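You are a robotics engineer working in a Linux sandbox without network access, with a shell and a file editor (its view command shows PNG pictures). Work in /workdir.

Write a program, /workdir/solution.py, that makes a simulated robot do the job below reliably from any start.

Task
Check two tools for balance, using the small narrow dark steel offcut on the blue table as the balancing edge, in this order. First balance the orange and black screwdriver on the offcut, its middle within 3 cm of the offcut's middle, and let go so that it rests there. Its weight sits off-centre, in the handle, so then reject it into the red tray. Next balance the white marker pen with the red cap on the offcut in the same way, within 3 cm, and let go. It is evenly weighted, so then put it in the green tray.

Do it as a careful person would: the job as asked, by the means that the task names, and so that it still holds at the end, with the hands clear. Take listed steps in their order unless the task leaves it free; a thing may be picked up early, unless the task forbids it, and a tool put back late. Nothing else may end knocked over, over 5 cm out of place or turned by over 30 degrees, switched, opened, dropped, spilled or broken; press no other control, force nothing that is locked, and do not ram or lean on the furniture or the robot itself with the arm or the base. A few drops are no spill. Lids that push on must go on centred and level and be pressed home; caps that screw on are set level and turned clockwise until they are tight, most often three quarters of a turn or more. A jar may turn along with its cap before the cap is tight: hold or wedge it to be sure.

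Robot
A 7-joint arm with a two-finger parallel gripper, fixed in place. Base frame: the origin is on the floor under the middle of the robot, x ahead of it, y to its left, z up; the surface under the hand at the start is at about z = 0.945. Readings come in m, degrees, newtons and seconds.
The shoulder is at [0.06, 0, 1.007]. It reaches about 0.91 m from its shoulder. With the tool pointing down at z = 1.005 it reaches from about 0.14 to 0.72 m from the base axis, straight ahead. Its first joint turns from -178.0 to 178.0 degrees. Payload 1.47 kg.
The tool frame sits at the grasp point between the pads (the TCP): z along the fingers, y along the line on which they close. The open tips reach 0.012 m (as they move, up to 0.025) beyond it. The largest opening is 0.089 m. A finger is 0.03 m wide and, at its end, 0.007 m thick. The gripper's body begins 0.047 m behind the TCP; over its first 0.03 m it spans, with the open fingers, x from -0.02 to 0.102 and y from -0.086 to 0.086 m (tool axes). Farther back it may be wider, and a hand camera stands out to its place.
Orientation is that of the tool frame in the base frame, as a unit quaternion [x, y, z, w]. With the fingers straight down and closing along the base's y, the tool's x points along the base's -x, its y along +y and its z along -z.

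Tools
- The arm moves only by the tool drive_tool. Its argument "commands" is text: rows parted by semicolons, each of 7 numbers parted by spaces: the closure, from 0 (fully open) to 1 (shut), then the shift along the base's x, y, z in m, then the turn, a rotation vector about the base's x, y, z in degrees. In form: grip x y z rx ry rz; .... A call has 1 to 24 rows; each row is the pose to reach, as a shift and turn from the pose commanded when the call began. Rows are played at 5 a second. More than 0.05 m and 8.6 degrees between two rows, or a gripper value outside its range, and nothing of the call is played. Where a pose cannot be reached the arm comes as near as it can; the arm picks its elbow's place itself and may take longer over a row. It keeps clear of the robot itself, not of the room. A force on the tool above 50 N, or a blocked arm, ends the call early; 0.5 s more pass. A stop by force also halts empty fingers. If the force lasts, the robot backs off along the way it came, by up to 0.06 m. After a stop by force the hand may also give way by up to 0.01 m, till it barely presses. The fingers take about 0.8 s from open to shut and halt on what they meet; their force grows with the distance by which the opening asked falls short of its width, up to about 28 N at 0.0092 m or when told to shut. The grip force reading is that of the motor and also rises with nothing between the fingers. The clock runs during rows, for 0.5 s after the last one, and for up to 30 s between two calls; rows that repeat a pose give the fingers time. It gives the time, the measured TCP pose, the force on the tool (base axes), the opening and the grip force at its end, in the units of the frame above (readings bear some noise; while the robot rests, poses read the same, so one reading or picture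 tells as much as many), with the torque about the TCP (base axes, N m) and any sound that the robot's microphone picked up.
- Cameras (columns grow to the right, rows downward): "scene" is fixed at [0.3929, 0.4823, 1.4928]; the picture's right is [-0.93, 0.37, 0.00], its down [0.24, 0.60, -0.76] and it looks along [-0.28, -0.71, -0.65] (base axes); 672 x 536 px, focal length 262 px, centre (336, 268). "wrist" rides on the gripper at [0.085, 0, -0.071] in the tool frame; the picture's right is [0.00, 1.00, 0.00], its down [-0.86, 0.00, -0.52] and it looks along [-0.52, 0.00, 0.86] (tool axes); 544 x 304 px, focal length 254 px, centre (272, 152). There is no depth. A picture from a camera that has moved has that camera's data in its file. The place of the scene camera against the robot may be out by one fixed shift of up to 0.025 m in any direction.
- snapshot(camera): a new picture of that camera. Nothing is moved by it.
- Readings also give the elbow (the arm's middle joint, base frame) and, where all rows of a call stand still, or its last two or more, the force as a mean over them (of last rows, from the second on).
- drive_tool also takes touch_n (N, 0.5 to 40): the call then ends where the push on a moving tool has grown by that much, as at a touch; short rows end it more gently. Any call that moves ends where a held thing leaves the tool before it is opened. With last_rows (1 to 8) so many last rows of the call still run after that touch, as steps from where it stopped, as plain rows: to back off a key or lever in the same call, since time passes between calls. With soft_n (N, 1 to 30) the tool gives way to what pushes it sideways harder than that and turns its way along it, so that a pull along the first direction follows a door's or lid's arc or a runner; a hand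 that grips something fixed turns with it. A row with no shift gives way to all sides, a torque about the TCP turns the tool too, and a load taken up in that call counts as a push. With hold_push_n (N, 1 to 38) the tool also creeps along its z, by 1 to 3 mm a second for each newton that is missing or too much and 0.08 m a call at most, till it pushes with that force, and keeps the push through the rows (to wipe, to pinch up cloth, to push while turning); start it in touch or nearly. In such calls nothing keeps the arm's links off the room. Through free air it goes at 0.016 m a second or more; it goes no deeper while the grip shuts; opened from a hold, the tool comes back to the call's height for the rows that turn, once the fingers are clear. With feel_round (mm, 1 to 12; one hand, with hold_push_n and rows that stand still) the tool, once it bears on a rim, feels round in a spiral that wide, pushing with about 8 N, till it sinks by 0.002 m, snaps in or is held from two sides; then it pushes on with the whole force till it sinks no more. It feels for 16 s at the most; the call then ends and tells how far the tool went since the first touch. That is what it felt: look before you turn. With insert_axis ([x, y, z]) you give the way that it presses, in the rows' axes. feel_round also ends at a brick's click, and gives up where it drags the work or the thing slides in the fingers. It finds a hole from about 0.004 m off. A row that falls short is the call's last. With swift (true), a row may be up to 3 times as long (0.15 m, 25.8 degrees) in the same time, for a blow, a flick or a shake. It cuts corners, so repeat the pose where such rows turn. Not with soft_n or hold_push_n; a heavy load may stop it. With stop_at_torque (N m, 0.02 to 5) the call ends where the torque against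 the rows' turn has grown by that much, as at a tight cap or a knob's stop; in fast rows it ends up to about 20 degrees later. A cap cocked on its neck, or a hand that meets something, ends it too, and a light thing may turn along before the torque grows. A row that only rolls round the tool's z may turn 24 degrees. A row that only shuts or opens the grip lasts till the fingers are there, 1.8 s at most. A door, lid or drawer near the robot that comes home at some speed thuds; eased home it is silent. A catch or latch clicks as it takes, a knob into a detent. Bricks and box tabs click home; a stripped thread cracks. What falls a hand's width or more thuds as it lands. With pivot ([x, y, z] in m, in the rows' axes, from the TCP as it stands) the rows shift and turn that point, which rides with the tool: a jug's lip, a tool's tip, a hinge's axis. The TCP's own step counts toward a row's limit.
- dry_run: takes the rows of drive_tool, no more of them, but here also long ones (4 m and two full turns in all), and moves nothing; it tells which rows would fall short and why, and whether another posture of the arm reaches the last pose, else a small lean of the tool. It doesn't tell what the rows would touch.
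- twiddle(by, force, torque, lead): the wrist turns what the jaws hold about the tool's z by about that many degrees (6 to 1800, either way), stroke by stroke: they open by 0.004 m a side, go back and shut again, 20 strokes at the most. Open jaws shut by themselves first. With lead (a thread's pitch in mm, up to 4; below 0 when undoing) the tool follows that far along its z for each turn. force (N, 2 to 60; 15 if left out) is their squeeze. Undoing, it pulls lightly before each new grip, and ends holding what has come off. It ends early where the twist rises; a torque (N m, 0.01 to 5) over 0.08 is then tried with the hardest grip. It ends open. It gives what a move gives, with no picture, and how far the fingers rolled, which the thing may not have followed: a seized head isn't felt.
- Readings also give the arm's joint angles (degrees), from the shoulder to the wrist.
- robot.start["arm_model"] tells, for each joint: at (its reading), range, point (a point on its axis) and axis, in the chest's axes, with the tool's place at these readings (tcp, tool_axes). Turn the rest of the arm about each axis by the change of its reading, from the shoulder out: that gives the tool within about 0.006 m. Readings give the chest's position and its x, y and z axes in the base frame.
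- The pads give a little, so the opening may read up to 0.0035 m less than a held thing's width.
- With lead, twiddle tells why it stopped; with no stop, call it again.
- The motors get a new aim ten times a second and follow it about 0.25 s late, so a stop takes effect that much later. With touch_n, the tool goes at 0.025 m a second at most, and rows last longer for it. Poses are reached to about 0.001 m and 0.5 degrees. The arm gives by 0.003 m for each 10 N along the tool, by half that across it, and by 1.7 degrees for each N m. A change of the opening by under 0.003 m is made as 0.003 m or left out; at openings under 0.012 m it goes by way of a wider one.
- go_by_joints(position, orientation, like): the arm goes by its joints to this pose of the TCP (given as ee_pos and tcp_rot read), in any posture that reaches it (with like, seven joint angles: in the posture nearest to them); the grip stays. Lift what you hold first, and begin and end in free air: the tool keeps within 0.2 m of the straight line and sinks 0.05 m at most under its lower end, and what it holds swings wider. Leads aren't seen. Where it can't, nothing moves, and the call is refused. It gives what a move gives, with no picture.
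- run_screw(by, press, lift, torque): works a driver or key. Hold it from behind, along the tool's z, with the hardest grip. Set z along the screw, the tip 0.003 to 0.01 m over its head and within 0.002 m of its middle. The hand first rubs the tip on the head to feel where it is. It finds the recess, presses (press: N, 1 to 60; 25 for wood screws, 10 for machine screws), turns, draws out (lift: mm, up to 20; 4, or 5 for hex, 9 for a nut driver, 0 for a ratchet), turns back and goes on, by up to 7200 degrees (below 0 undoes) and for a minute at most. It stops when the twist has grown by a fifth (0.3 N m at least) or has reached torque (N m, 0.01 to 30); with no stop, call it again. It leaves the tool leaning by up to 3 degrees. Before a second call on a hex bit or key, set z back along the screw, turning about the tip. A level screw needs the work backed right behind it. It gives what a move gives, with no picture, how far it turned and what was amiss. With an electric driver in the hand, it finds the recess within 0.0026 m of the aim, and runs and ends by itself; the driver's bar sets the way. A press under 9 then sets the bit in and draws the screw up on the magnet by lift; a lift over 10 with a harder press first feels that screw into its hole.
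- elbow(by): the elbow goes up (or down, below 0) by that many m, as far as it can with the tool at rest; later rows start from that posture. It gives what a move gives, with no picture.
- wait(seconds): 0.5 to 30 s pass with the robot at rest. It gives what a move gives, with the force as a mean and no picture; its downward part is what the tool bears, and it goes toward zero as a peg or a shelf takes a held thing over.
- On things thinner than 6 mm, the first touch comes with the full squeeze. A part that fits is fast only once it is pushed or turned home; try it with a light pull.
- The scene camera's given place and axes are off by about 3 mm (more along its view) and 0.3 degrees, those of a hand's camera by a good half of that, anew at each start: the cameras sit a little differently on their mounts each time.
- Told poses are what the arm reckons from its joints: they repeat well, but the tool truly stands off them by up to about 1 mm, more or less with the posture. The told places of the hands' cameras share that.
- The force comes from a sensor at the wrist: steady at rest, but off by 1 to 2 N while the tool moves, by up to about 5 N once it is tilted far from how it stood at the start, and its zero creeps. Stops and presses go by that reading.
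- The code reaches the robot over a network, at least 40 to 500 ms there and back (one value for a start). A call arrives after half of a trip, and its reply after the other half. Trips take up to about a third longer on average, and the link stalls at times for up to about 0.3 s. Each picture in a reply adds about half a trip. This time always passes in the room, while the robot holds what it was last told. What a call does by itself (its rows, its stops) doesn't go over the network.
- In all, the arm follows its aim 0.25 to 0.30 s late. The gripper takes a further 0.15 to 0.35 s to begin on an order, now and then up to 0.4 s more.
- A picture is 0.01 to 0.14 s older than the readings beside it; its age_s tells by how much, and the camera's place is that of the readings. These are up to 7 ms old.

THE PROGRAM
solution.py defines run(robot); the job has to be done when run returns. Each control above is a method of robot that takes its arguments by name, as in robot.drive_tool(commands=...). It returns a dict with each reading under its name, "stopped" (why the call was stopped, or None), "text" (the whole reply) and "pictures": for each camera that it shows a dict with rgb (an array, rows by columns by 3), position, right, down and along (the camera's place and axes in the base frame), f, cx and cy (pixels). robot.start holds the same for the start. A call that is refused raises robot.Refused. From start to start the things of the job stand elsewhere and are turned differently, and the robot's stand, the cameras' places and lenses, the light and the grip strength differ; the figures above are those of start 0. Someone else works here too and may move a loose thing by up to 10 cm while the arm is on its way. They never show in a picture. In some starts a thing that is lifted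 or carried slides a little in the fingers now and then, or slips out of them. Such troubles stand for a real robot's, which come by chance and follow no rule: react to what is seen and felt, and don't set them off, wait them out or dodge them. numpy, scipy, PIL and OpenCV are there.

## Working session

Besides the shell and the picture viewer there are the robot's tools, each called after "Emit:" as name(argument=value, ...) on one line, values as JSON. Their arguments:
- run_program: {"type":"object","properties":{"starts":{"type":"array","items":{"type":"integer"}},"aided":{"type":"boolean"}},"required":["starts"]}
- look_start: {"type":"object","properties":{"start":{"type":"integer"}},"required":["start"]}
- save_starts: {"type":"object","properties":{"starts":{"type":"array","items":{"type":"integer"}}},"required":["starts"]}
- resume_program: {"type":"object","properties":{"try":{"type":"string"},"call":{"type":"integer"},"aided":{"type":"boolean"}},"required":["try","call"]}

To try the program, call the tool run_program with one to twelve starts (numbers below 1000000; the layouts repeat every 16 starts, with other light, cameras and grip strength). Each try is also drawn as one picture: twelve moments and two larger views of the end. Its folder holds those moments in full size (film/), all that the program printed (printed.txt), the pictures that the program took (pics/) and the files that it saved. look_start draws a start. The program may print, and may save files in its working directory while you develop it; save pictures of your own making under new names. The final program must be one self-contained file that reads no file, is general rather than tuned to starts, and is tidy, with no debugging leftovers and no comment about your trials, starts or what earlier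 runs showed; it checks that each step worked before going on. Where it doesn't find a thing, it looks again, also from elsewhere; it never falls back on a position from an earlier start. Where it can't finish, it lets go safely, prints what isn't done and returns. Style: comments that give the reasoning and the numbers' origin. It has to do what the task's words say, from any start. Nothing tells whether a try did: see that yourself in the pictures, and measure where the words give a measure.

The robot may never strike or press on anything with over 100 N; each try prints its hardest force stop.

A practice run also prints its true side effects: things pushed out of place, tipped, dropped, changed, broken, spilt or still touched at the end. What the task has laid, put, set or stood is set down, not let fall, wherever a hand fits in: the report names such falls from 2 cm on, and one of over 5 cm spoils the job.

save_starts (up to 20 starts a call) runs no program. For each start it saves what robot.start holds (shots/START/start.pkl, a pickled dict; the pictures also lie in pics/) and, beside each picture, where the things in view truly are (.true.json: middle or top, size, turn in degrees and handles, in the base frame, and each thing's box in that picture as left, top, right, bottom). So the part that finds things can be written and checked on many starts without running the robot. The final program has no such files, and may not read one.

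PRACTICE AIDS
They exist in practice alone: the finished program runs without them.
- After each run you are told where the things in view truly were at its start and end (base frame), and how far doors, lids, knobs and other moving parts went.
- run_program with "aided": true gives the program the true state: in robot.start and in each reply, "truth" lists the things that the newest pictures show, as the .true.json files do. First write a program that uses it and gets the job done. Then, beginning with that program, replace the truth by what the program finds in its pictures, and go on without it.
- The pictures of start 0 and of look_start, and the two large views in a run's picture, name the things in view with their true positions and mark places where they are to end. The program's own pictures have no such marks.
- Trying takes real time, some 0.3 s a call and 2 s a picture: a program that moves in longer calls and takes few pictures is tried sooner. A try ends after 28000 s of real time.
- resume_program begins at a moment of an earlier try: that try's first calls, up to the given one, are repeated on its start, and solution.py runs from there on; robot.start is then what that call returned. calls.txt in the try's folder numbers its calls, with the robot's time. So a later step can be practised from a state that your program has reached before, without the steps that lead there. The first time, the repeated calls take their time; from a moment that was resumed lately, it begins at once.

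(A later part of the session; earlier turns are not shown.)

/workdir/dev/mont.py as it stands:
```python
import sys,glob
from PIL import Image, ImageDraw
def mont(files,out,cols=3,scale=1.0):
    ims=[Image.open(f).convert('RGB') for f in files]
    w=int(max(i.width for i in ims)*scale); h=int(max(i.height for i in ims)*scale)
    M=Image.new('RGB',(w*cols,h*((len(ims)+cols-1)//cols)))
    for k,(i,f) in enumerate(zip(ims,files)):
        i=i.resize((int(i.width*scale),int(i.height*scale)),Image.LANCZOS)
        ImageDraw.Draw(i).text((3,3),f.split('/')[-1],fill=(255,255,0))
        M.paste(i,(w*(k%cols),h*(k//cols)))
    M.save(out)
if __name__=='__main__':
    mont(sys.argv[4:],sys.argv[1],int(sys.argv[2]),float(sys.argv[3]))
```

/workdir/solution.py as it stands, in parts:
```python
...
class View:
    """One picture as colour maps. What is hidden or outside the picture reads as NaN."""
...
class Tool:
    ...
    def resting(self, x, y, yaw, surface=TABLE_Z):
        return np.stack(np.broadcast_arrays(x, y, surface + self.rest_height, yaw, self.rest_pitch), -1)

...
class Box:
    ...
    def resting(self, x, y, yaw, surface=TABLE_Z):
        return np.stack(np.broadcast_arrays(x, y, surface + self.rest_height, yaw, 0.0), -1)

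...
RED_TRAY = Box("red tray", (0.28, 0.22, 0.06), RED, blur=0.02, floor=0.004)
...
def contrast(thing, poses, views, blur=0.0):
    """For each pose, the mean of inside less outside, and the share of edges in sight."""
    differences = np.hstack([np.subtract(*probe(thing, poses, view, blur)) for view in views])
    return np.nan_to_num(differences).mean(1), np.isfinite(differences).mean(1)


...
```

Emit:
run_program(starts=[300,301,302,303,304,305,306,307,308,309,310,311])

```text
start 300: the program ran to its end; ended at 250 s after 151 calls; force stops 0; side effects: none; picture: runs/039_start300/film.png
truly, at the start (base frame, m): cross screwdriver middle [0.498, 0.006, 0.96], turned -135.0 degrees; steel offcut middle [0.513, -0.143, 0.95], turned -46.0 degrees; red scrap tray middle [0.26, -0.286, 0.975], turned -132.0 degrees; marker pen middle [0.703, 0.222, 0.954], turned -135.0 degrees; green finished work tray middle [0.449, -0.562, 0.965], turned 136.0 degrees
truly, at the end (base frame, m): cross screwdriver middle [0.258, -0.284, 0.964], turned 99.0 degrees; steel offcut middle [0.513, -0.143, 0.95], turned -46.0 degrees; red scrap tray middle [0.26, -0.286, 0.975], turned -132.0 degrees; marker pen middle [0.45, -0.563, 0.958], turned 127.0 degrees; green finished work tray middle [0.449, -0.562, 0.965], turned 136.0 degrees; flange nut middle [0.634, -0.322, 0.99], turned -135.0 degrees; flange nut middle [0.704, -0.393, 0.99], turned -135.0 degrees

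start 301: the program ran to its end; ended at 248 s after 151 calls; force stops 0; side effects: none; picture: runs/039_start301/film.png
truly, at the start (base frame, m): cross screwdriver middle [0.825, 0.089, 0.96], turned -135.0 degrees; steel offcut middle [0.552, -0.143, 0.95], turned -137.0 degrees; red scrap tray middle [0.289, -0.303, 0.975], turned -52.0 degrees; marker pen middle [0.56, 0.013, 0.954], turned -135.0 degrees; green finished work tray middle [0.467, -0.563, 0.965], turned -39.0 degrees; flange nut middle [0.634, -0.322, 0.99], turned -135.0 degrees
truly, at the end (base frame, m): cross screwdriver middle [0.287, -0.303, 0.964], turned 158.0 degrees; steel offcut middle [0.552, -0.144, 0.95], turned -137.0 degrees; red scrap tray middle [0.289, -0.303, 0.975], turned -52.0 degrees; marker pen middle [0.441, -0.544, 0.958], turned 152.0 degrees; green finished work tray middle [0.467, -0.563, 0.965], turned -39.0 degrees; flange nut middle [0.634, -0.322, 0.99], turned -135.0 degrees
truly, parts that move: cover glass drawer slides from 0 (shut) to 82 (open) mm: -0 at the start, -0 to -0 on the way, -0 at the end

start 302: the program ran to its end; ended at 291 s after 171 calls; force stops 0; side effects: none; picture: runs/039_start302/film.png
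truly, at the start (base frame, m): cross screwdriver middle [0.662, 0.04, 0.96], turned -135.0 degrees; steel offcut middle [0.38, -0.159, 0.95], turned -45.0 degrees; red scrap tray middle [0.229, -0.291, 0.975], turned -138.0 degrees; marker pen middle [0.501, 0.057, 0.954], turned -135.0 degrees; green finished work tray middle [0.496, -0.548, 0.965], turned -131.0 degrees; flange nut middle [0.598, -0.287, 0.99], turned -135.0 degrees; clamp bar middle [0.731, -0.154, 0.978], turned -135.0 degrees; steel coupon middle [0.74, -0.163, 0.971], turned -135.0 degrees; flange nut middle [0.669, -0.358, 0.99], turned -135.0 degrees; steel clamping fixture middle [0.767, -0.189, 0.976], turned -135.0 degrees; steel coupon middle [0.793, -0.216, 0.971], turned -135.0 degrees; clamp bar middle [0.802, -0.225, 0.978], turned -135.0 degrees; flange nut middle [0.864, -0.021, 0.99], turned -135.0 degrees
truly, at the end (base frame, m): cross screwdriver middle [0.226, -0.291, 0.964], turned 92.0 degrees; steel offcut middle [0.38, -0.159, 0.95], turned -45.0 degrees; red scrap tray middle [0.229, -0.291, 0.975], turned -138.0 degrees; marker pen middle [0.494, -0.548, 0.958], turned 139.0 degrees; green finished work tray middle [0.496, -0.548, 0.965], turned -131.0 degrees; flange nut middle [0.598, -0.287, 0.99], turned -135.0 degrees; clamp bar middle [0.731, -0.154, 0.978], turned -135.0 degrees; steel clamping fixture middle [0.767, -0.189, 0.976], turned -135.0 degrees; steel coupon middle [0.793, -0.216, 0.971], turned -135.0 degrees; clamp bar middle [0.802, -0.225, 0.978], turned -135.0 degrees
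screwdriver to offcut: the screwdriver has moved

start 303: the program ran to its end; ended at 253 s after 172 calls; force stops 0; side effects: none; picture: runs/039_start303/film.png
truly, at the start (base frame, m): cross screwdriver middle [0.525, 0.024, 0.96], turned -135.0 degrees; steel offcut middle [0.357, -0.098, 0.95], turned -112.0 degrees; red scrap tray middle [0.244, -0.302, 0.975], turned -130.0 degrees; marker pen middle [0.454, -0.147, 0.954], turned -135.0 degrees; green finished work tray middle [0.512, -0.581, 0.965], turned -100.0 degrees; flange nut middle [0.634, -0.322, 0.99], turned -135.0 degrees; clamp bar middle [0.767, -0.189, 0.978], turned -135.0 degrees
truly, at the end (base frame, m): cross screwdriver middle [0.243, -0.302, 0.964], turned 99.0 degrees; steel offcut middle [0.357, -0.098, 0.95], turned -112.0 degrees; red scrap tray middle [0.244, -0.302, 0.975], turned -130.0 degrees; marker pen middle [0.509, -0.579, 0.958], turned 130.0 degrees; green finished work tray middle [0.512, -0.581, 0.965], turned -100.0 degrees; flange nut middle [0.634, -0.322, 0.99], turned -135.0 degrees; clamp bar middle [0.767, -0.189, 0.978], turned -135.0 degrees
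screwdriver to offcut: the screwdriver has moved

start 304: the program ran to its end; ended at 237 s after 152 calls; force stops 0; side effects: none; picture: runs/039_start304/film.png
truly, at the start (base frame, m): cross screwdriver middle [0.48, -0.154, 0.96], turned -135.0 degrees; steel offcut middle [0.453, 0.006, 0.95], turned -2.0 degrees; red scrap tray middle [0.246, -0.338, 0.975], turned 29.0 degrees; marker pen middle [0.658, 0.19, 0.954], turned -135.0 degrees; green finished work tray middle [0.497, -0.578, 0.965], turned -92.0 degrees; flange nut middle [0.598, -0.287, 0.99], turned -135.0 degrees; flange nut middle [0.669, -0.358, 0.99], turned -135.0 degrees
truly, at the end (base frame, m): cross screwdriver middle [0.242, -0.338, 0.964], turned 160.0 degrees; steel offcut middle [0.453, 0.006, 0.95], turned -2.0 degrees; red scrap tray middle [0.246, -0.338, 0.975], turned 29.0 degrees; marker pen middle [0.497, -0.58, 0.958], turned -62.0 degrees; green finished work tray middle [0.497, -0.578, 0.965], turned -92.0 degrees; flange nut middle [0.598, -0.287, 0.99], turned -135.0 degrees; flange nut middle [0.669, -0.358, 0.99], turned -135.0 degrees; clamp bar middle [0.731, -0.154, 0.978], turned -135.0 degrees; steel coupon middle [0.74, -0.163, 0.971], turned -135.0 degrees; steel clamping fixture middle [0.767, -0.189, 0.976], turned -135.0 degrees

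start 305: the program ran to its end; ended at 231 s after 151 calls; force stops 0; side effects: none; picture: runs/039_start305/film.png
truly, at the start (base frame, m): cross screwdriver middle [0.706, 0.095, 0.96], turned -135.0 degrees; steel offcut middle [0.388, -0.078, 0.95], turned 100.0 degrees; red scrap tray middle [0.214, -0.302, 0.975], turned 33.0 degrees; marker pen middle [0.625, 0.116, 0.954], turned -135.0 degrees; green finished work tray middle [0.451, -0.492, 0.965], turned -39.0 degrees
truly, at the end (base frame, m): cross screwdriver middle [0.21, -0.3, 0.964], turned 83.0 degrees; red scrap tray middle [0.214, -0.302, 0.975], turned 33.0 degrees; marker pen middle [0.451, -0.49, 0.958], turned 150.0 degrees; green finished work tray middle [0.451, -0.492, 0.965], turned -39.0 degrees; flange nut middle [0.598, -0.287, 0.99], turned -135.0 degrees; flange nut middle [0.669, -0.358, 0.99], turned -135.0 degrees; clamp bar middle [0.731, -0.154, 0.978], turned -135.0 degrees; steel coupon middle [0.74, -0.163, 0.971], turned -135.0 degrees; steel clamping fixture middle [0.767, -0.19, 0.976], turned -135.0 degrees; steel coupon middle [0.793, -0.216, 0.971], turned -135.0 degrees; clamp bar middle [0.802, -0.225, 0.978], turned -135.0 degrees

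start 306: the program ran to its end; ended at 297 s after 152 calls; force stops 0; side effects: none; picture: runs/039_start306/film.png
truly, at the start (base frame, m): cross screwdriver middle [0.747, 0.182, 0.96], turned -135.0 degrees; steel offcut middle [0.469, -0.182, 0.95], turned 0.0 degrees; red scrap tray middle [0.278, -0.315, 0.975], turned -36.0 degrees; marker pen middle [0.59, 0.055, 0.954], turned -135.0 degrees; green finished work tray middle [0.535, -0.539, 0.965], turned -33.0 degrees
truly, at the end (base frame, m): cross screwdriver middle [0.275, -0.315, 0.964], turned 155.0 degrees; steel offcut middle [0.469, -0.182, 0.95], turned 0.0 degrees; red scrap tray middle [0.278, -0.315, 0.975], turned -36.0 degrees; marker pen middle [0.535, -0.541, 0.958], turned -63.0 degrees; green finished work tray middle [0.535, -0.539, 0.965], turned -33.0 degrees; flange nut middle [0.74, -0.358, 0.99], turned -135.0 degrees

start 307: the program ran to its end; ended at 240 s after 153 calls; force stops 0; side effects: none; picture: runs/039_start307/film.png
truly, at the start (base frame, m): cross screwdriver middle [0.584, -0.151, 0.96], turned -135.0 degrees; steel offcut middle [0.636, 0.027, 0.95], turned -7.0 degrees; red scrap tray middle [0.269, -0.339, 0.975], turned -135.0 degrees; marker pen middle [0.466, -0.101, 0.954], turned -135.0 degrees; green finished work tray middle [0.504, -0.585, 0.965], turned -107.0 degrees
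truly, at the end (base frame, m): cross screwdriver middle [0.266, -0.341, 0.964], turned 175.0 degrees; red scrap tray middle [0.269, -0.339, 0.975], turned -135.0 degrees; marker pen middle [0.504, -0.583, 0.958], turned 133.0 degrees; green finished work tray middle [0.504, -0.585, 0.965], turned -107.0 degrees; flange nut middle [0.634, -0.322, 0.99], turned -135.0 degrees; flange nut middle [0.704, -0.393, 0.99], turned -135.0 degrees

start 308: the program ran to its end; ended at 300 s after 196 calls; force stops 0; side effects: none; picture: runs/039_start308/film.png
truly, at the start (base frame, m): cross screwdriver middle [0.725, 0.211, 0.96], turned -135.0 degrees; steel offcut middle [0.461, -0.018, 0.95], turned 95.0 degrees; red scrap tray middle [0.243, -0.328, 0.975], turned -49.0 degrees; marker pen middle [0.658, -0.08, 0.954], turned -135.0 degrees; green finished work tray middle [0.565, -0.604, 0.965], turned 153.0 degrees
truly, at the end (base frame, m): cross screwdriver middle [0.243, -0.325, 0.961], turned 167.0 degrees; steel offcut middle [0.461, -0.018, 0.95], turned 96.0 degrees; red scrap tray middle [0.243, -0.328, 0.975], turned -49.0 degrees; marker pen middle [0.538, -0.592, 0.958], turned 134.0 degrees; green finished work tray middle [0.565, -0.604, 0.965], turned 153.0 degrees; flange nut middle [0.634, -0.322, 0.99], turned -135.0 degrees; flange nut middle [0.704, -0.393, 0.99], turned -135.0 degrees
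truly, parts that move: cover glass drawer slides from 0 (shut) to 82 (open) mm: -0 at the start, -0 to -0 on the way, -0 at the end
screwdriver to offcut: the screwdriver slipped out of the fingers
screwdriver to offcut: the screwdriver slipped out of the fingers

start 309: the program ran to its end; ended at 236 s after 152 calls; force stops 0; side effects: none; picture: runs/039_start309/film.png
truly, at the start (base frame, m): cross screwdriver middle [0.518, 0.202, 0.96], turned -90.0 degrees; steel offcut middle [0.409, 0.116, 0.95], turned 143.0 degrees; red scrap tray middle [0.498, -0.108, 0.975], turned 158.0 degrees; marker pen middle [0.46, 0.444, 0.954], turned -90.0 degrees; green finished work tray middle [0.82, -0.097, 0.965], turned -77.0 degrees; flange nut middle [0.676, 0.17, 0.99], turned -90.0 degrees
truly, at the end (base frame, m): cross screwdriver middle [0.497, -0.107, 0.964], turned 168.0 degrees; steel offcut middle [0.409, 0.116, 0.95], turned 143.0 degrees; red scrap tray middle [0.498, -0.108, 0.975], turned 158.0 degrees; marker pen middle [0.817, -0.095, 0.958], turned -177.0 degrees; green finished work tray middle [0.82, -0.097, 0.965], turned -77.0 degrees; flange nut middle [0.676, 0.17, 0.99], turned -90.0 degrees; clamp bar middle [0.676, 0.358, 0.978], turned -90.0 degrees; steel clamping fixture middle [0.726, 0.358, 0.976], turned -90.0 degrees

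start 310: the program ran to its end; ended at 237 s after 151 calls; force stops 0; side effects: none; picture: runs/039_start310/film.png
truly, at the start (base frame, m): cross screwdriver middle [0.656, 0.243, 0.96], turned -135.0 degrees; steel offcut middle [0.44, -0.123, 0.95], turned 102.0 degrees; red scrap tray middle [0.265, -0.25, 0.975], turned 51.0 degrees; marker pen middle [0.7, 0.05, 0.954], turned -135.0 degrees; green finished work tray middle [0.506, -0.522, 0.965], turned 129.0 degrees
truly, at the end (base frame, m): cross screwdriver middle [0.235, -0.297, 0.964], turned 98.0 degrees; steel offcut middle [0.44, -0.123, 0.95], turned 102.0 degrees; red scrap tray middle [0.238, -0.298, 0.975], turned 48.0 degrees; marker pen middle [0.486, -0.499, 0.958], turned 159.0 degrees; green finished work tray middle [0.506, -0.522, 0.965], turned 129.0 degrees; flange nut middle [0.598, -0.287, 0.99], turned -135.0 degrees; flange nut middle [0.669, -0.358, 0.99], turned -135.0 degrees; clamp bar middle [0.731, -0.154, 0.978], turned -135.0 degrees; steel coupon middle [0.74, -0.163, 0.971], turned -135.0 degrees; steel clamping fixture middle [0.767, -0.189, 0.976], turned -135.0 degrees; steel coupon middle [0.793, -0.216, 0.971], turned -135.0 degrees; clamp bar middle [0.802, -0.225, 0.978], turned -135.0 degrees

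start 311: the program ran to its end; ended at 290 s after 151 calls; force stops 0; side effects: none; picture: runs/039_start311/film.png
truly, at the start (base frame, m): cross screwdriver middle [0.655, 0.061, 0.96], turned -135.0 degrees; steel offcut middle [0.477, -0.137, 0.95], turned 18.0 degrees; red scrap tray middle [0.325, -0.361, 0.975], turned -150.0 degrees; marker pen middle [0.616, -0.104, 0.954], turned -135.0 degrees; green finished work tray middle [0.592, -0.596, 0.965], turned 124.0 degrees; flange nut middle [0.669, -0.287, 0.99], turned -135.0 degrees
truly, at the end (base frame, m): cross screwdriver middle [0.324, -0.361, 0.964], turned 171.0 degrees; steel offcut middle [0.477, -0.137, 0.95], turned 18.0 degrees; red scrap tray middle [0.325, -0.361, 0.975], turned -150.0 degrees; marker pen middle [0.576, -0.57, 0.958], turned 134.0 degrees; green finished work tray middle [0.592, -0.596, 0.965], turned 124.0 degrees; flange nut middle [0.74, -0.358, 0.99], turned -135.0 degrees
```

```bash
cd /workdir; cat > /tmp/dbg.py <<'EOF'
import sys,json,glob,numpy as np
from PIL import Image
import importlib.util
spec=importlib.util.spec_from_file_location('sol','/workdir/solution.py'); S=importlib.util.module_from_spec(spec); spec.loader.exec_module(S)
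np.set_printoptions(precision=3,suppress=True)
def load(f):
    p=json.load(open(f[:-4]+'.json')); p['rgb']=np.array(Image.open(f).convert('RGB')); return p
d='runs/039_start310'
A=S.RED_TRAY.resting(0.265,-0.25,51*S.DEG); B=S.RED_TRAY.resting(0.238,-0.298,48*S.DEG)
for f in sorted(glob.glob(d+'/pics/*wrist.png')):
    v=S.View(load(f)); r=[S.contrast(S.RED_TRAY,p[None],[v],0.008) for p in (A,B)]
    if max(r[0][1][0],r[1][1][0])>0.1: print(f[-13:-10],v.eye,'old %.2f/%.2f new %.2f/%.2f'%(r[0][0][0],r[0][1][0],r[1][0][0],r[1][1][0]))
EOF
python3 /tmp/dbg.py; sed -n 44,82p runs/039_start310/calls.txt | awk '{printf "%s:%s:%s ", $1,$2,substr($4,1,5)}'
```

```text
000 [0.299 0.078 1.225] old 0.19/0.19 new 0.00/0.00
007 [ 0.373 -0.341  1.278] old 1.00/1.00 new 0.06/0.95
009 [ 0.291 -0.399  1.278] old 0.94/1.00 new 0.10/0.93
017 [ 0.475 -0.191  1.163] old 0.02/0.48 new 0.31/0.31
019 [ 0.507 -0.095  1.163] old 0.02/0.24 new 0.11/0.21
039 [ 0.477 -0.175  1.107] old 0.00/0.31 new 0.21/0.21
051 [ 0.47  -0.186  1.169] old 0.01/0.48 new 0.31/0.31
054 [ 0.501 -0.093  1.169] old 0.02/0.26 new 0.14/0.21
060 [ 0.336 -0.379  1.284] old 0.18/1.00 new 1.00/1.00
062 [ 0.249 -0.428  1.284] old 0.14/1.00 new 0.90/0.98
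065 [ 0.469 -0.189  1.169] old 0.02/0.48 new 0.31/0.31
067 [ 0.5   -0.095  1.169] old 0.02/0.26 new 0.14/0.21
072 [ 0.492 -0.194  1.089] old 0.00/0.31 new 0.21/0.21
076 [ 0.491 -0.195  1.059] old 0.00/0.21 new 0.19/0.21
078 [ 0.491 -0.193  1.088] old 0.00/0.31 new 0.20/0.21
082 [ 0.248 -0.395  1.083] old 0.03/0.21 new 0.02/0.02
094 [ 0.231 -0.393  1.164] old 0.08/0.55 new 0.49/0.60
097 [ 0.319 -0.343  1.164] old 0.04/0.81 new 0.49/0.57
102 [ 0.475 -0.19   1.163] old 0.02/0.48 new 0.31/0.31
105 [ 0.506 -0.097  1.163] old 0.02/0.24 new 0.11/0.21
124 [ 0.504 -0.112  1.103] old -0.01/0.19 new 0.04/0.10
135 [ 0.476 -0.192  1.167] old 0.01/0.48 new 0.31/0.31
137 [ 0.508 -0.095  1.167] old -0.00/0.26 new 0.11/0.21
148 [ 0.475 -0.194  1.167] old 0.01/0.48 new 0.31/0.31
150 [ 0.507 -0.098  1.167] old -0.00/0.26 new 0.12/0.21
154 [ 0.503 -0.115  1.103] old -0.04/0.19 new 0.03/0.10
160 [ 0.504 -0.116  1.103] old 0.00/0.19 new 0.04/0.10
44:76.6:drive 45:77.7:drive 46:79.0:go_by 47:81.4:drive 48:81.5:snaps 49:82.9:drive 50:83.0:snaps 51:86.7:drive 52:86.9:snaps 53:88.2:drive 54:88.3:snaps 55:91.3:drive 56:92.8:drive 57:95.7:drive 58:95.8:snaps 59:98.8:drive 60:100.6:drive 61:100.7:snaps 62:102.3:drive 63:102.6:snaps 64:106.4:drive 65:109.0:drive 66:109.2:snaps 67:110.2:drive 68:112.3:drive 69:115.0:drive 70:116.3:drive 71:118.2:drive 72:119.4:drive 73:120.9:drive 74:123.7:wait 75:125.1:drive 76:125.3:snaps 77:126.6:drive 78:126.8:snaps 79:128.8:drive 80:129.9:drive 81:131.1:go_by 82:133.0:drive 
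```

View /workdir/runs/039_start310/film.png

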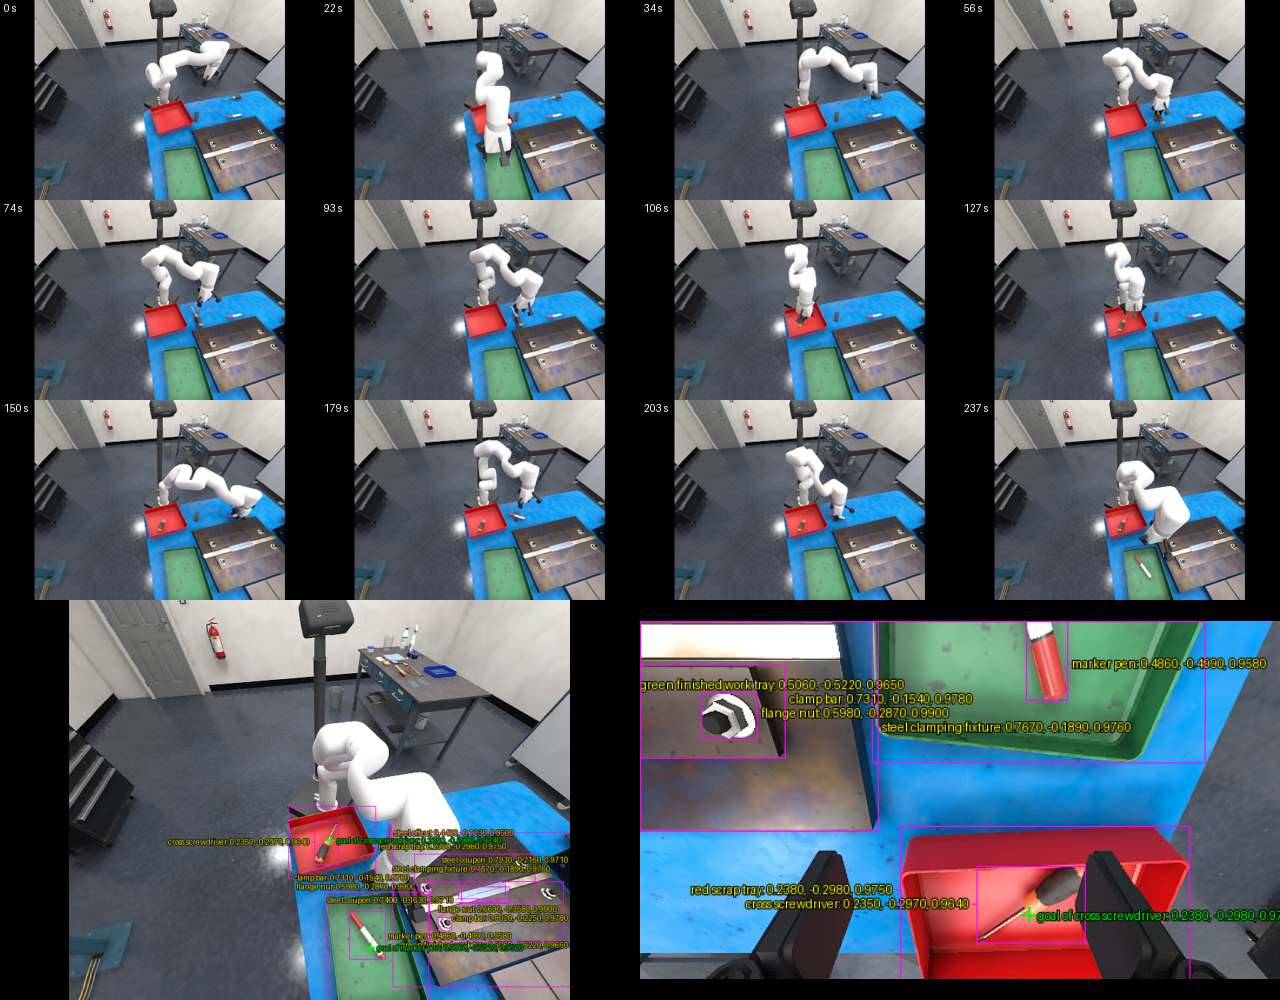

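```bash
cd /workdir; python3 dev/balance.py 'runs/039_*' /tmp/bal39.png | sed -e 's/ q [0-9.\/]*//g' -e 's/level //g'
```

```text
Traceback (most recent call last):
  File "/workdir/dev/balance.py", line 22, in <module>
    t=S.search(tool,vs,c,0.15)[0]
      ~~~~~~~~^^^^^^^^^^^^^^^^
TypeError: search() missing 1 required positional argument: 'count'
```

View /tmp/bal39.png

```text
The path /tmp/bal39.png does not exist. Please provide a valid path.
```

Emit:
run_program(starts=[312,313,314,315,319,324,330,335,340,346,351,356])

```text
start 312: the program ran to its end; ended at 265 s after 171 calls; force stops 0; side effects: none; picture: runs/040_start312/film.png
truly, at the start (base frame, m): cross screwdriver middle [0.778, -0.017, 0.96], turned -135.0 degrees; steel offcut middle [0.578, -0.194, 0.95], turned -69.0 degrees; red scrap tray middle [0.27, -0.389, 0.975], turned -44.0 degrees; marker pen middle [0.636, 0.032, 0.954], turned -135.0 degrees; green finished work tray middle [0.506, -0.619, 0.965], turned -32.0 degrees; flange nut middle [0.634, -0.393, 0.99], turned -135.0 degrees
truly, at the end (base frame, m): cross screwdriver middle [0.27, -0.388, 0.964], turned -84.0 degrees; steel offcut middle [0.578, -0.194, 0.95], turned -69.0 degrees; red scrap tray middle [0.27, -0.389, 0.975], turned -44.0 degrees; marker pen middle [0.48, -0.601, 0.958], turned 127.0 degrees; green finished work tray middle [0.506, -0.619, 0.965], turned -32.0 degrees; flange nut middle [0.704, -0.464, 0.99], turned -135.0 degrees
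truly, parts that move: cover glass drawer slides from 0 (shut) to 82 (open) mm: -0 at the start, -0 to -0 on the way, -0 at the end
screwdriver to offcut: the screwdriver has moved

start 313: the program ran to its end; ended at 260 s after 151 calls; force stops 0; side effects: none; picture: runs/040_start313/film.png
truly, at the start (base frame, m): cross screwdriver middle [0.774, 0.066, 0.96], turned -135.0 degrees; steel offcut middle [0.45, -0.095, 0.95], turned 173.0 degrees; red scrap tray middle [0.296, -0.289, 0.975], turned 40.0 degrees; marker pen middle [0.638, 0.013, 0.954], turned -135.0 degrees; green finished work tray middle [0.508, -0.539, 0.965], turned 151.0 degrees
truly, at the end (base frame, m): cross screwdriver middle [0.294, -0.29, 0.964], turned 169.0 degrees; steel offcut middle [0.45, -0.095, 0.95], turned 173.0 degrees; red scrap tray middle [0.296, -0.289, 0.975], turned 40.0 degrees; marker pen middle [0.48, -0.526, 0.958], turned -60.0 degrees; green finished work tray middle [0.508, -0.539, 0.965], turned 151.0 degrees
truly, parts that move: cover glass drawer slides from 0 (shut) to 82 (open) mm: -0 at the start, -0 to -0 on the way, -0 at the end

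start 314: the program ran to its end; ended at 283 s after 153 calls; force stops 0; side effects: none; picture: runs/040_start314/film.png
truly, at the start (base frame, m): cross screwdriver middle [0.513, -0.143, 0.96], turned -135.0 degrees; steel offcut middle [0.373, -0.417, 0.95], turned -133.0 degrees; red scrap tray middle [0.258, -0.329, 0.975], turned -135.0 degrees; marker pen middle [0.631, 0.045, 0.954], turned -135.0 degrees; green finished work tray middle [0.477, -0.643, 0.965], turned -134.0 degrees; flange nut middle [0.563, -0.393, 0.99], turned -135.0 degrees; flange nut middle [0.634, -0.464, 0.99], turned -135.0 degrees; clamp bar middle [0.696, -0.26, 0.978], turned -135.0 degrees
truly, at the end (base frame, m): cross screwdriver middle [0.258, -0.327, 0.964], turned 34.0 degrees; steel offcut middle [0.373, -0.417, 0.95], turned -133.0 degrees; red scrap tray middle [0.258, -0.329, 0.975], turned -135.0 degrees; marker pen middle [0.477, -0.638, 0.958], turned 126.0 degrees; green finished work tray middle [0.477, -0.643, 0.965], turned -134.0 degrees; flange nut middle [0.563, -0.393, 0.99], turned -135.0 degrees; clamp bar middle [0.696, -0.26, 0.978], turned -135.0 degrees; steel coupon middle [0.705, -0.269, 0.971], turned -135.0 degrees; steel clamping fixture middle [0.731, -0.295, 0.976], turned -135.0 degrees; steel coupon middle [0.758, -0.322, 0.971], turned -135.0 degrees; clamp bar middle [0.767, -0.331, 0.978], turned -135.0 degrees

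start 315: the program ran to its end; ended at 250 s after 168 calls; force stops 0; side effects: none; picture: runs/040_start315/film.png
truly, at the start (base frame, m): cross screwdriver middle [0.638, 0.072, 0.96], turned -135.0 degrees; steel offcut middle [0.522, -0.103, 0.95], turned 75.0 degrees; red scrap tray middle [0.269, -0.339, 0.975], turned -135.0 degrees; marker pen middle [0.529, 0.026, 0.954], turned -135.0 degrees; green finished work tray middle [0.448, -0.558, 0.965], turned 51.0 degrees
truly, at the end (base frame, m): cross screwdriver middle [0.267, -0.338, 0.964], turned 174.0 degrees; steel offcut middle [0.522, -0.103, 0.95], turned 75.0 degrees; red scrap tray middle [0.269, -0.339, 0.975], turned -135.0 degrees; marker pen middle [0.446, -0.558, 0.958], turned 131.0 degrees; green finished work tray middle [0.448, -0.558, 0.965], turned 51.0 degrees; flange nut middle [0.634, -0.322, 0.99], turned -135.0 degrees; flange nut middle [0.704, -0.393, 0.99], turned -135.0 degrees
screwdriver to offcut: the screwdriver has moved

start 319: the program ran to its end; ended at 369 s after 210 calls; force stops 0; side effects: none; picture: runs/040_start319/film.png
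truly, at the start (base frame, m): cross screwdriver middle [0.525, 0.024, 0.96], turned -135.0 degrees; steel offcut middle [0.357, -0.098, 0.95], turned -112.0 degrees; red scrap tray middle [0.244, -0.302, 0.975], turned -130.0 degrees; marker pen middle [0.454, -0.147, 0.954], turned -135.0 degrees; green finished work tray middle [0.512, -0.581, 0.965], turned -100.0 degrees
truly, at the end (base frame, m): cross screwdriver middle [0.243, -0.3, 0.965], turned 1.0 degrees; steel offcut middle [0.357, -0.098, 0.95], turned -112.0 degrees; red scrap tray middle [0.244, -0.302, 0.975], turned -130.0 degrees; marker pen middle [0.509, -0.58, 0.958], turned 129.0 degrees; green finished work tray middle [0.512, -0.581, 0.965], turned -100.0 degrees; flange nut middle [0.634, -0.322, 0.99], turned -135.0 degrees; flange nut middle [0.704, -0.393, 0.99], turned -135.0 degrees; clamp bar middle [0.767, -0.189, 0.978], turned -135.0 degrees; steel coupon middle [0.775, -0.198, 0.971], turned -135.0 degrees
screwdriver to offcut: the screwdriver has moved
screwdriver to offcut: the screwdriver slipped out of the fingers
screwdriver to red tray: the screwdriver has moved

start 324: the program ran to its end; ended at 259 s after 152 calls; force stops 0; side effects: none; picture: runs/040_start324/film.png
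truly, at the start (base frame, m): cross screwdriver middle [0.725, 0.211, 0.96], turned -135.0 degrees; steel offcut middle [0.461, -0.018, 0.95], turned 95.0 degrees; red scrap tray middle [0.243, -0.328, 0.975], turned -49.0 degrees; marker pen middle [0.658, -0.08, 0.954], turned -135.0 degrees; green finished work tray middle [0.565, -0.605, 0.965], turned 153.0 degrees; flange nut middle [0.634, -0.322, 0.99], turned -135.0 degrees; flange nut middle [0.704, -0.393, 0.99], turned -135.0 degrees
truly, at the end (base frame, m): cross screwdriver middle [0.241, -0.329, 0.964], turned 171.0 degrees; steel offcut middle [0.461, -0.018, 0.95], turned 95.0 degrees; red scrap tray middle [0.243, -0.328, 0.975], turned -49.0 degrees; marker pen middle [0.538, -0.59, 0.958], turned 144.0 degrees; green finished work tray middle [0.565, -0.605, 0.965], turned 153.0 degrees; flange nut middle [0.634, -0.322, 0.99], turned -135.0 degrees; flange nut middle [0.704, -0.393, 0.99], turned -135.0 degrees; clamp bar middle [0.767, -0.19, 0.978], turned -135.0 degrees; steel clamping fixture middle [0.802, -0.225, 0.976], turned -135.0 degrees
truly, parts that move: cover glass drawer slides from 0 (shut) to 82 (open) mm: -0 at the start, -0 to -0 on the way, -0 at the end

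start 330: the program ran to its end; ended at 301 s after 153 calls; force stops 0; side effects: none; picture: runs/040_start330/film.png
truly, at the start (base frame, m): cross screwdriver middle [0.513, -0.143, 0.96], turned -135.0 degrees; steel offcut middle [0.373, -0.417, 0.95], turned -133.0 degrees; red scrap tray middle [0.258, -0.329, 0.975], turned -135.0 degrees; marker pen middle [0.631, 0.045, 0.954], turned -135.0 degrees; green finished work tray middle [0.477, -0.643, 0.965], turned -134.0 degrees
truly, at the end (base frame, m): cross screwdriver middle [0.26, -0.328, 0.964], turned 36.0 degrees; steel offcut middle [0.373, -0.417, 0.95], turned -133.0 degrees; red scrap tray middle [0.258, -0.329, 0.975], turned -135.0 degrees; marker pen middle [0.457, -0.624, 0.958], turned 97.0 degrees; green finished work tray middle [0.477, -0.643, 0.965], turned -134.0 degrees; flange nut middle [0.563, -0.393, 0.99], turned -135.0 degrees

start 335: the program ran to its end; ended at 254 s after 152 calls; force stops 0; side effects: none; picture: runs/040_start335/film.png
truly, at the start (base frame, m): cross screwdriver middle [0.525, 0.024, 0.96], turned -135.0 degrees; steel offcut middle [0.357, -0.098, 0.95], turned -112.0 degrees; red scrap tray middle [0.244, -0.302, 0.975], turned -130.0 degrees; marker pen middle [0.454, -0.147, 0.954], turned -135.0 degrees; green finished work tray middle [0.512, -0.581, 0.965], turned -100.0 degrees
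truly, at the end (base frame, m): cross screwdriver middle [0.244, -0.301, 0.964], turned 100.0 degrees; steel offcut middle [0.357, -0.098, 0.95], turned -112.0 degrees; red scrap tray middle [0.244, -0.302, 0.975], turned -130.0 degrees; marker pen middle [0.514, -0.581, 0.958], turned 130.0 degrees; green finished work tray middle [0.512, -0.581, 0.965], turned -100.0 degrees; flange nut middle [0.634, -0.322, 0.99], turned -135.0 degrees; flange nut middle [0.704, -0.393, 0.99], turned -135.0 degrees

start 340: the program ran to its end; ended at 242 s after 152 calls; force stops 0; side effects: none; picture: runs/040_start340/film.png
truly, at the start (base frame, m): cross screwdriver middle [0.725, 0.211, 0.96], turned -135.0 degrees; steel offcut middle [0.461, -0.018, 0.95], turned 95.0 degrees; red scrap tray middle [0.243, -0.328, 0.975], turned -49.0 degrees; marker pen middle [0.658, -0.08, 0.954], turned -135.0 degrees; green finished work tray middle [0.565, -0.604, 0.965], turned 153.0 degrees
truly, at the end (base frame, m): cross screwdriver middle [0.243, -0.328, 0.964], turned 171.0 degrees; steel offcut middle [0.461, -0.018, 0.95], turned 96.0 degrees; red scrap tray middle [0.243, -0.328, 0.975], turned -49.0 degrees; marker pen middle [0.539, -0.588, 0.958], turned 143.0 degrees; green finished work tray middle [0.565, -0.604, 0.965], turned 153.0 degrees; flange nut middle [0.634, -0.322, 0.99], turned -135.0 degrees; clamp bar middle [0.767, -0.189, 0.978], turned -135.0 degrees; steel clamping fixture middle [0.802, -0.225, 0.976], turned -135.0 degrees
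truly, parts that move: cover glass drawer slides from 0 (shut) to 82 (open) mm: -0 at the start, -0 to -0 on the way, -0 at the end

start 346: the program ran to its end; ended at 327 s after 173 calls; force stops 0; side effects: none; picture: runs/040_start346/film.png
truly, at the start (base frame, m): cross screwdriver middle [0.513, -0.143, 0.96], turned -135.0 degrees; steel offcut middle [0.373, -0.417, 0.95], turned -133.0 degrees; red scrap tray middle [0.258, -0.329, 0.975], turned -135.0 degrees; marker pen middle [0.631, 0.045, 0.954], turned -135.0 degrees; green finished work tray middle [0.477, -0.643, 0.965], turned -134.0 degrees
truly, at the end (base frame, m): cross screwdriver middle [0.258, -0.327, 0.964], turned 35.0 degrees; steel offcut middle [0.373, -0.417, 0.95], turned -133.0 degrees; red scrap tray middle [0.258, -0.329, 0.975], turned -135.0 degrees; marker pen middle [0.476, -0.64, 0.958], turned 126.0 degrees; green finished work tray middle [0.477, -0.643, 0.965], turned -134.0 degrees; flange nut middle [0.563, -0.393, 0.99], turned -135.0 degrees; flange nut middle [0.634, -0.464, 0.99], turned -135.0 degrees
marker pen to offcut: the marker pen has moved

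start 351: the program ran to its end; ended at 1589 s after 1180 calls; force stops 0; side effects: screwdriver was dropped, not set down; picture: runs/040_start351/film.png
truly, at the start (base frame, m): cross screwdriver middle [0.525, 0.024, 0.96], turned -135.0 degrees; steel offcut middle [0.357, -0.098, 0.95], turned -112.0 degrees; red scrap tray middle [0.244, -0.302, 0.975], turned -130.0 degrees; marker pen middle [0.454, -0.147, 0.954], turned -135.0 degrees; green finished work tray middle [0.512, -0.581, 0.965], turned -100.0 degrees
truly, at the end (base frame, m): cross screwdriver middle [0.223, -0.059, 0.058], turned -57.0 degrees; steel offcut middle [0.358, -0.099, 0.95], turned -113.0 degrees; red scrap tray middle [0.244, -0.302, 0.975], turned -130.0 degrees; marker pen middle [0.454, -0.147, 0.954], turned -135.0 degrees; green finished work tray middle [0.512, -0.581, 0.965], turned -100.0 degrees
screwdriver to red tray: the screwdriver slipped out of the fingers
screwdriver to red tray: the screwdriver is nowhere to be seen
screwdriver to red tray: the screwdriver is nowhere to be seen
screwdriver to red tray: the screwdriver is nowhere to be seen
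screwdriver to red tray: the screwdriver is nowhere to be seen
screwdriver to red tray: the screwdriver is nowhere to be seen
screwdriver to red tray: the screwdriver is nowhere to be seen
screwdriver to red tray: the screwdriver is nowhere to be seen
screwdriver to red tray: the screwdriver is nowhere to be seen
Not done: screwdriver to red tray, marker pen to offcut, marker pen to green tray

start 356: the program ran to its end; ended at 319 s after 152 calls; force stops 0; side effects: none; picture: runs/040_start356/film.png
truly, at the start (base frame, m): cross screwdriver middle [0.725, 0.211, 0.96], turned -135.0 degrees; steel offcut middle [0.461, -0.018, 0.95], turned 95.0 degrees; red scrap tray middle [0.243, -0.328, 0.975], turned -49.0 degrees; marker pen middle [0.658, -0.08, 0.954], turned -135.0 degrees; green finished work tray middle [0.565, -0.604, 0.965], turned 153.0 degrees
truly, at the end (base frame, m): cross screwdriver middle [0.242, -0.332, 0.964], turned 171.0 degrees; steel offcut middle [0.461, -0.018, 0.95], turned 95.0 degrees; red scrap tray middle [0.243, -0.328, 0.975], turned -49.0 degrees; marker pen middle [0.537, -0.591, 0.958], turned 133.0 degrees; green finished work tray middle [0.565, -0.604, 0.965], turned 153.0 degrees; flange nut middle [0.634, -0.322, 0.99], turned -135.0 degrees; flange nut middle [0.704, -0.393, 0.99], turned -135.0 degrees; clamp bar middle [0.767, -0.189, 0.978], turned -135.0 degrees; steel clamping fixture middle [0.802, -0.225, 0.976], turned -135.0 degrees
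```

```bash
cd /workdir; sed -i 's/S.search(tool,vs,c,0.15)/S.search(tool,vs,c,0.15,3)/' dev/balance.py; d=runs/040_start351; sed -n 40,72p $d/calls.txt | awk '{printf "%s:%s:%s ", $1,$2,substr($4,1,5)}'; echo; ls $d; ls $d/pics/*.png | sed -n 13,30p | xargs -n1 basename | tr '\n' ' '; python3 dev/mont.py /tmp/m.png 3 1 $(ls $d/pics/*wrist.png | sed -n '13,14p;17,23p')
```

```text
40:69.7:drive 41:69.8:snaps 42:71.1:drive 43:71.2:snaps 44:73.3:drive 45:74.4:drive 46:75.9:go_by 47:78.2:drive 48:78.3:snaps 49:79.6:drive 50:79.8:snaps 51:83.6:drive 52:83.8:snaps 53:85.2:drive 54:85.4:snaps 55:89.5:drive 56:91.0:drive 57:93.8:drive 58:93.9:snaps 59:96.7:drive 60:98.6:drive 61:98.8:snaps 62:100.3:drive 63:100.4:snaps 64:102.1:drive 65:103.0:drive 66:104.8:drive 67:106.1:drive 68:108.0:go_by 69:109.9:drive 70:110.0:snaps 71:111.3:drive 72:111.5:snaps 
calls.txt
film
film.png
pics
printed.txt
solution.py
035_wrist.png 039_wrist.png 052_wrist.png 054_wrist.png 060_wrist.png 062_wrist.png 065_wrist.png 067_wrist.png 072_wrist.png 076_wrist.png 078_wrist.png 087_wrist.png 089_wrist.png 092_wrist.png 094_wrist.png 097_scene.png 1001_wrist.png 1003_wrist.png 
```

View /tmp/m.png

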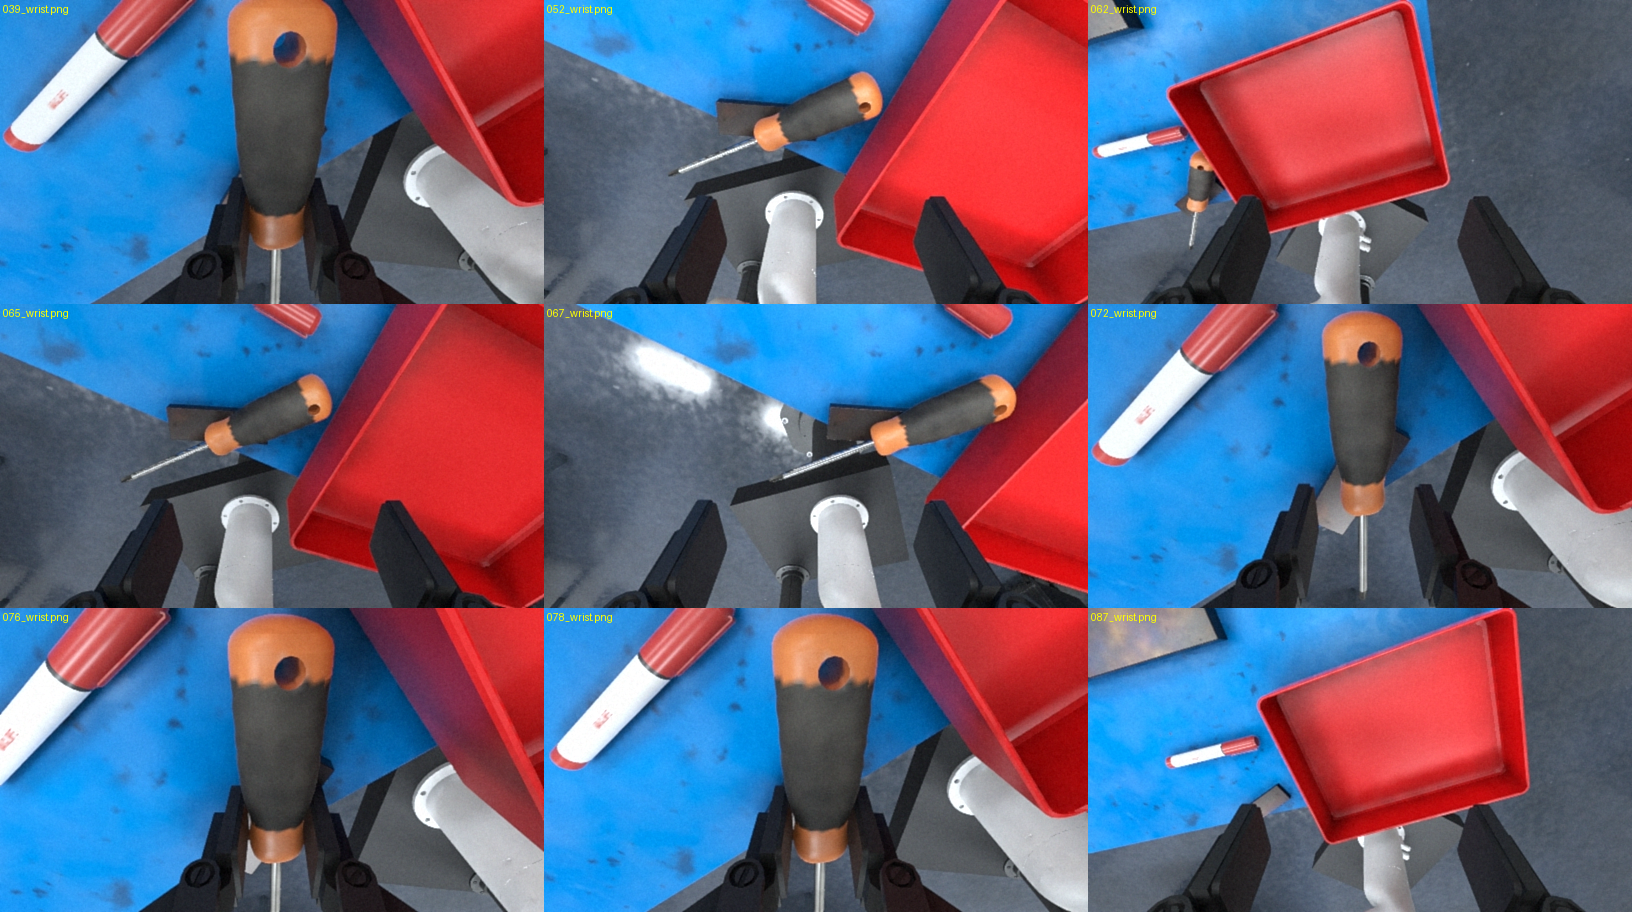

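```bash
cd /workdir && md5sum solution.py dev/final_c.py && wc -l solution.py && ls runs | tail -30 && cat dev/balance.py
```

```text
906c8a186323562c2d3af0fd4c6db2d3  solution.py
906c8a186323562c2d3af0fd4c6db2d3  dev/final_c.py
1136 solution.py
037_start210
037_start211
038_start10
038_start100
038_start207
038_start5
039_start300
039_start301
039_start302
039_start303
039_start304
039_start305
039_start306
039_start307
039_start308
039_start309
039_start310
039_start311
040_start312
040_start313
040_start314
040_start315
040_start319
040_start324
040_start330
040_start335
040_start340
040_start346
040_start351
040_start356
"""Montage and independent measure of the two balance moments of unaided tries."""
import sys,glob,json,re,os
import numpy as np, cv2
from PIL import Image, ImageDraw
sys.path.insert(0,'/workdir')
import importlib.util
spec=importlib.util.spec_from_file_location('sol','/workdir/dev/final_a.py'); S=importlib.util.module_from_spec(spec); spec.loader.exec_module(S)
def load(f):
    p=json.load(open(f[:-4]+'.json')); p['rgb']=np.array(Image.open(f).convert('RGB')); return p
tiles=[]
for d in sorted(glob.glob(sys.argv[1]),key=lambda d:int(d.split('start')[1])):
    calls=[l.split() for l in open(d+'/calls.txt') if l[:1].isdigit()]
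    snaps=[i for i,c in enumerate(calls) if 'snapshot' in c]
    files=sorted(f for f in glob.glob(d+'/pics/*.png') if not os.path.basename(f).startswith('000'))
    assert len(files)==len(snaps),(d,len(files),len(snaps))
    waits=[i for i,c in enumerate(calls) if 'wait' in c]
    line=d[5:]+' waits %d'%len(waits)
    for w,tool in zip(waits[::2],S.TOOLS):
        fs=[f for i,f in zip(snaps,files) if i>w][:2]
        ps=[load(f) for f in fs]; vs=[S.View(p) for p in ps]
        c=vs[0].eye+vs[0].axes[2]*(S.TABLE_Z-vs[0].eye[2])/vs[0].axes[2][2]
        t=S.search(tool,vs,c,0.15,3)[0]
        rest=[v.without(tool.pieces(t.pose)) for v in vs]
        o=max((S.refine(S.OFFCUT,rest,S.OFFCUT.resting(t.pose[0]+dx,t.pose[1]+dy,y)) for y in np.arange(0,180,20)*S.DEG for dx,dy in ((0,0),tuple(tool.balance_at*S.direction(t.pose[3])[:2]))),key=S.merit)
        line+=' | %s: level off %.0f mm, 3D %.0f, z %.3f pitch %.1f q %.2f/%.2f'%(tool.name[:6],1e3*S.apart(t.pose,o.pose),1e3*np.linalg.norm(t.pose[:3]-o.pose[:3]),t.pose[2],t.pose[4]/S.DEG,t.quality,o.quality)
        u,v=vs[0].pixels(t.pose[:3]); u=int(np.clip(u,130,ps[0]['rgb'].shape[1]-130)); v=int(np.clip(v,110,ps[0]['rgb'].shape[0]-110))
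        im=Image.fromarray(ps[0]['rgb'][v-110:v+110,u-130:u+130]); ImageDraw.Draw(im).text((3,3),d.split('_')[1],fill='yellow'); tiles.append(im)
    print(line,flush=True)
W=6; M=Image.new('RGB',(260*W,220*((len(tiles)+W-1)//W)))
for k,t in enumerate(tiles): M.paste(t,(260*(k%W),220*(k//W)))
M.save(sys.argv[2])
```

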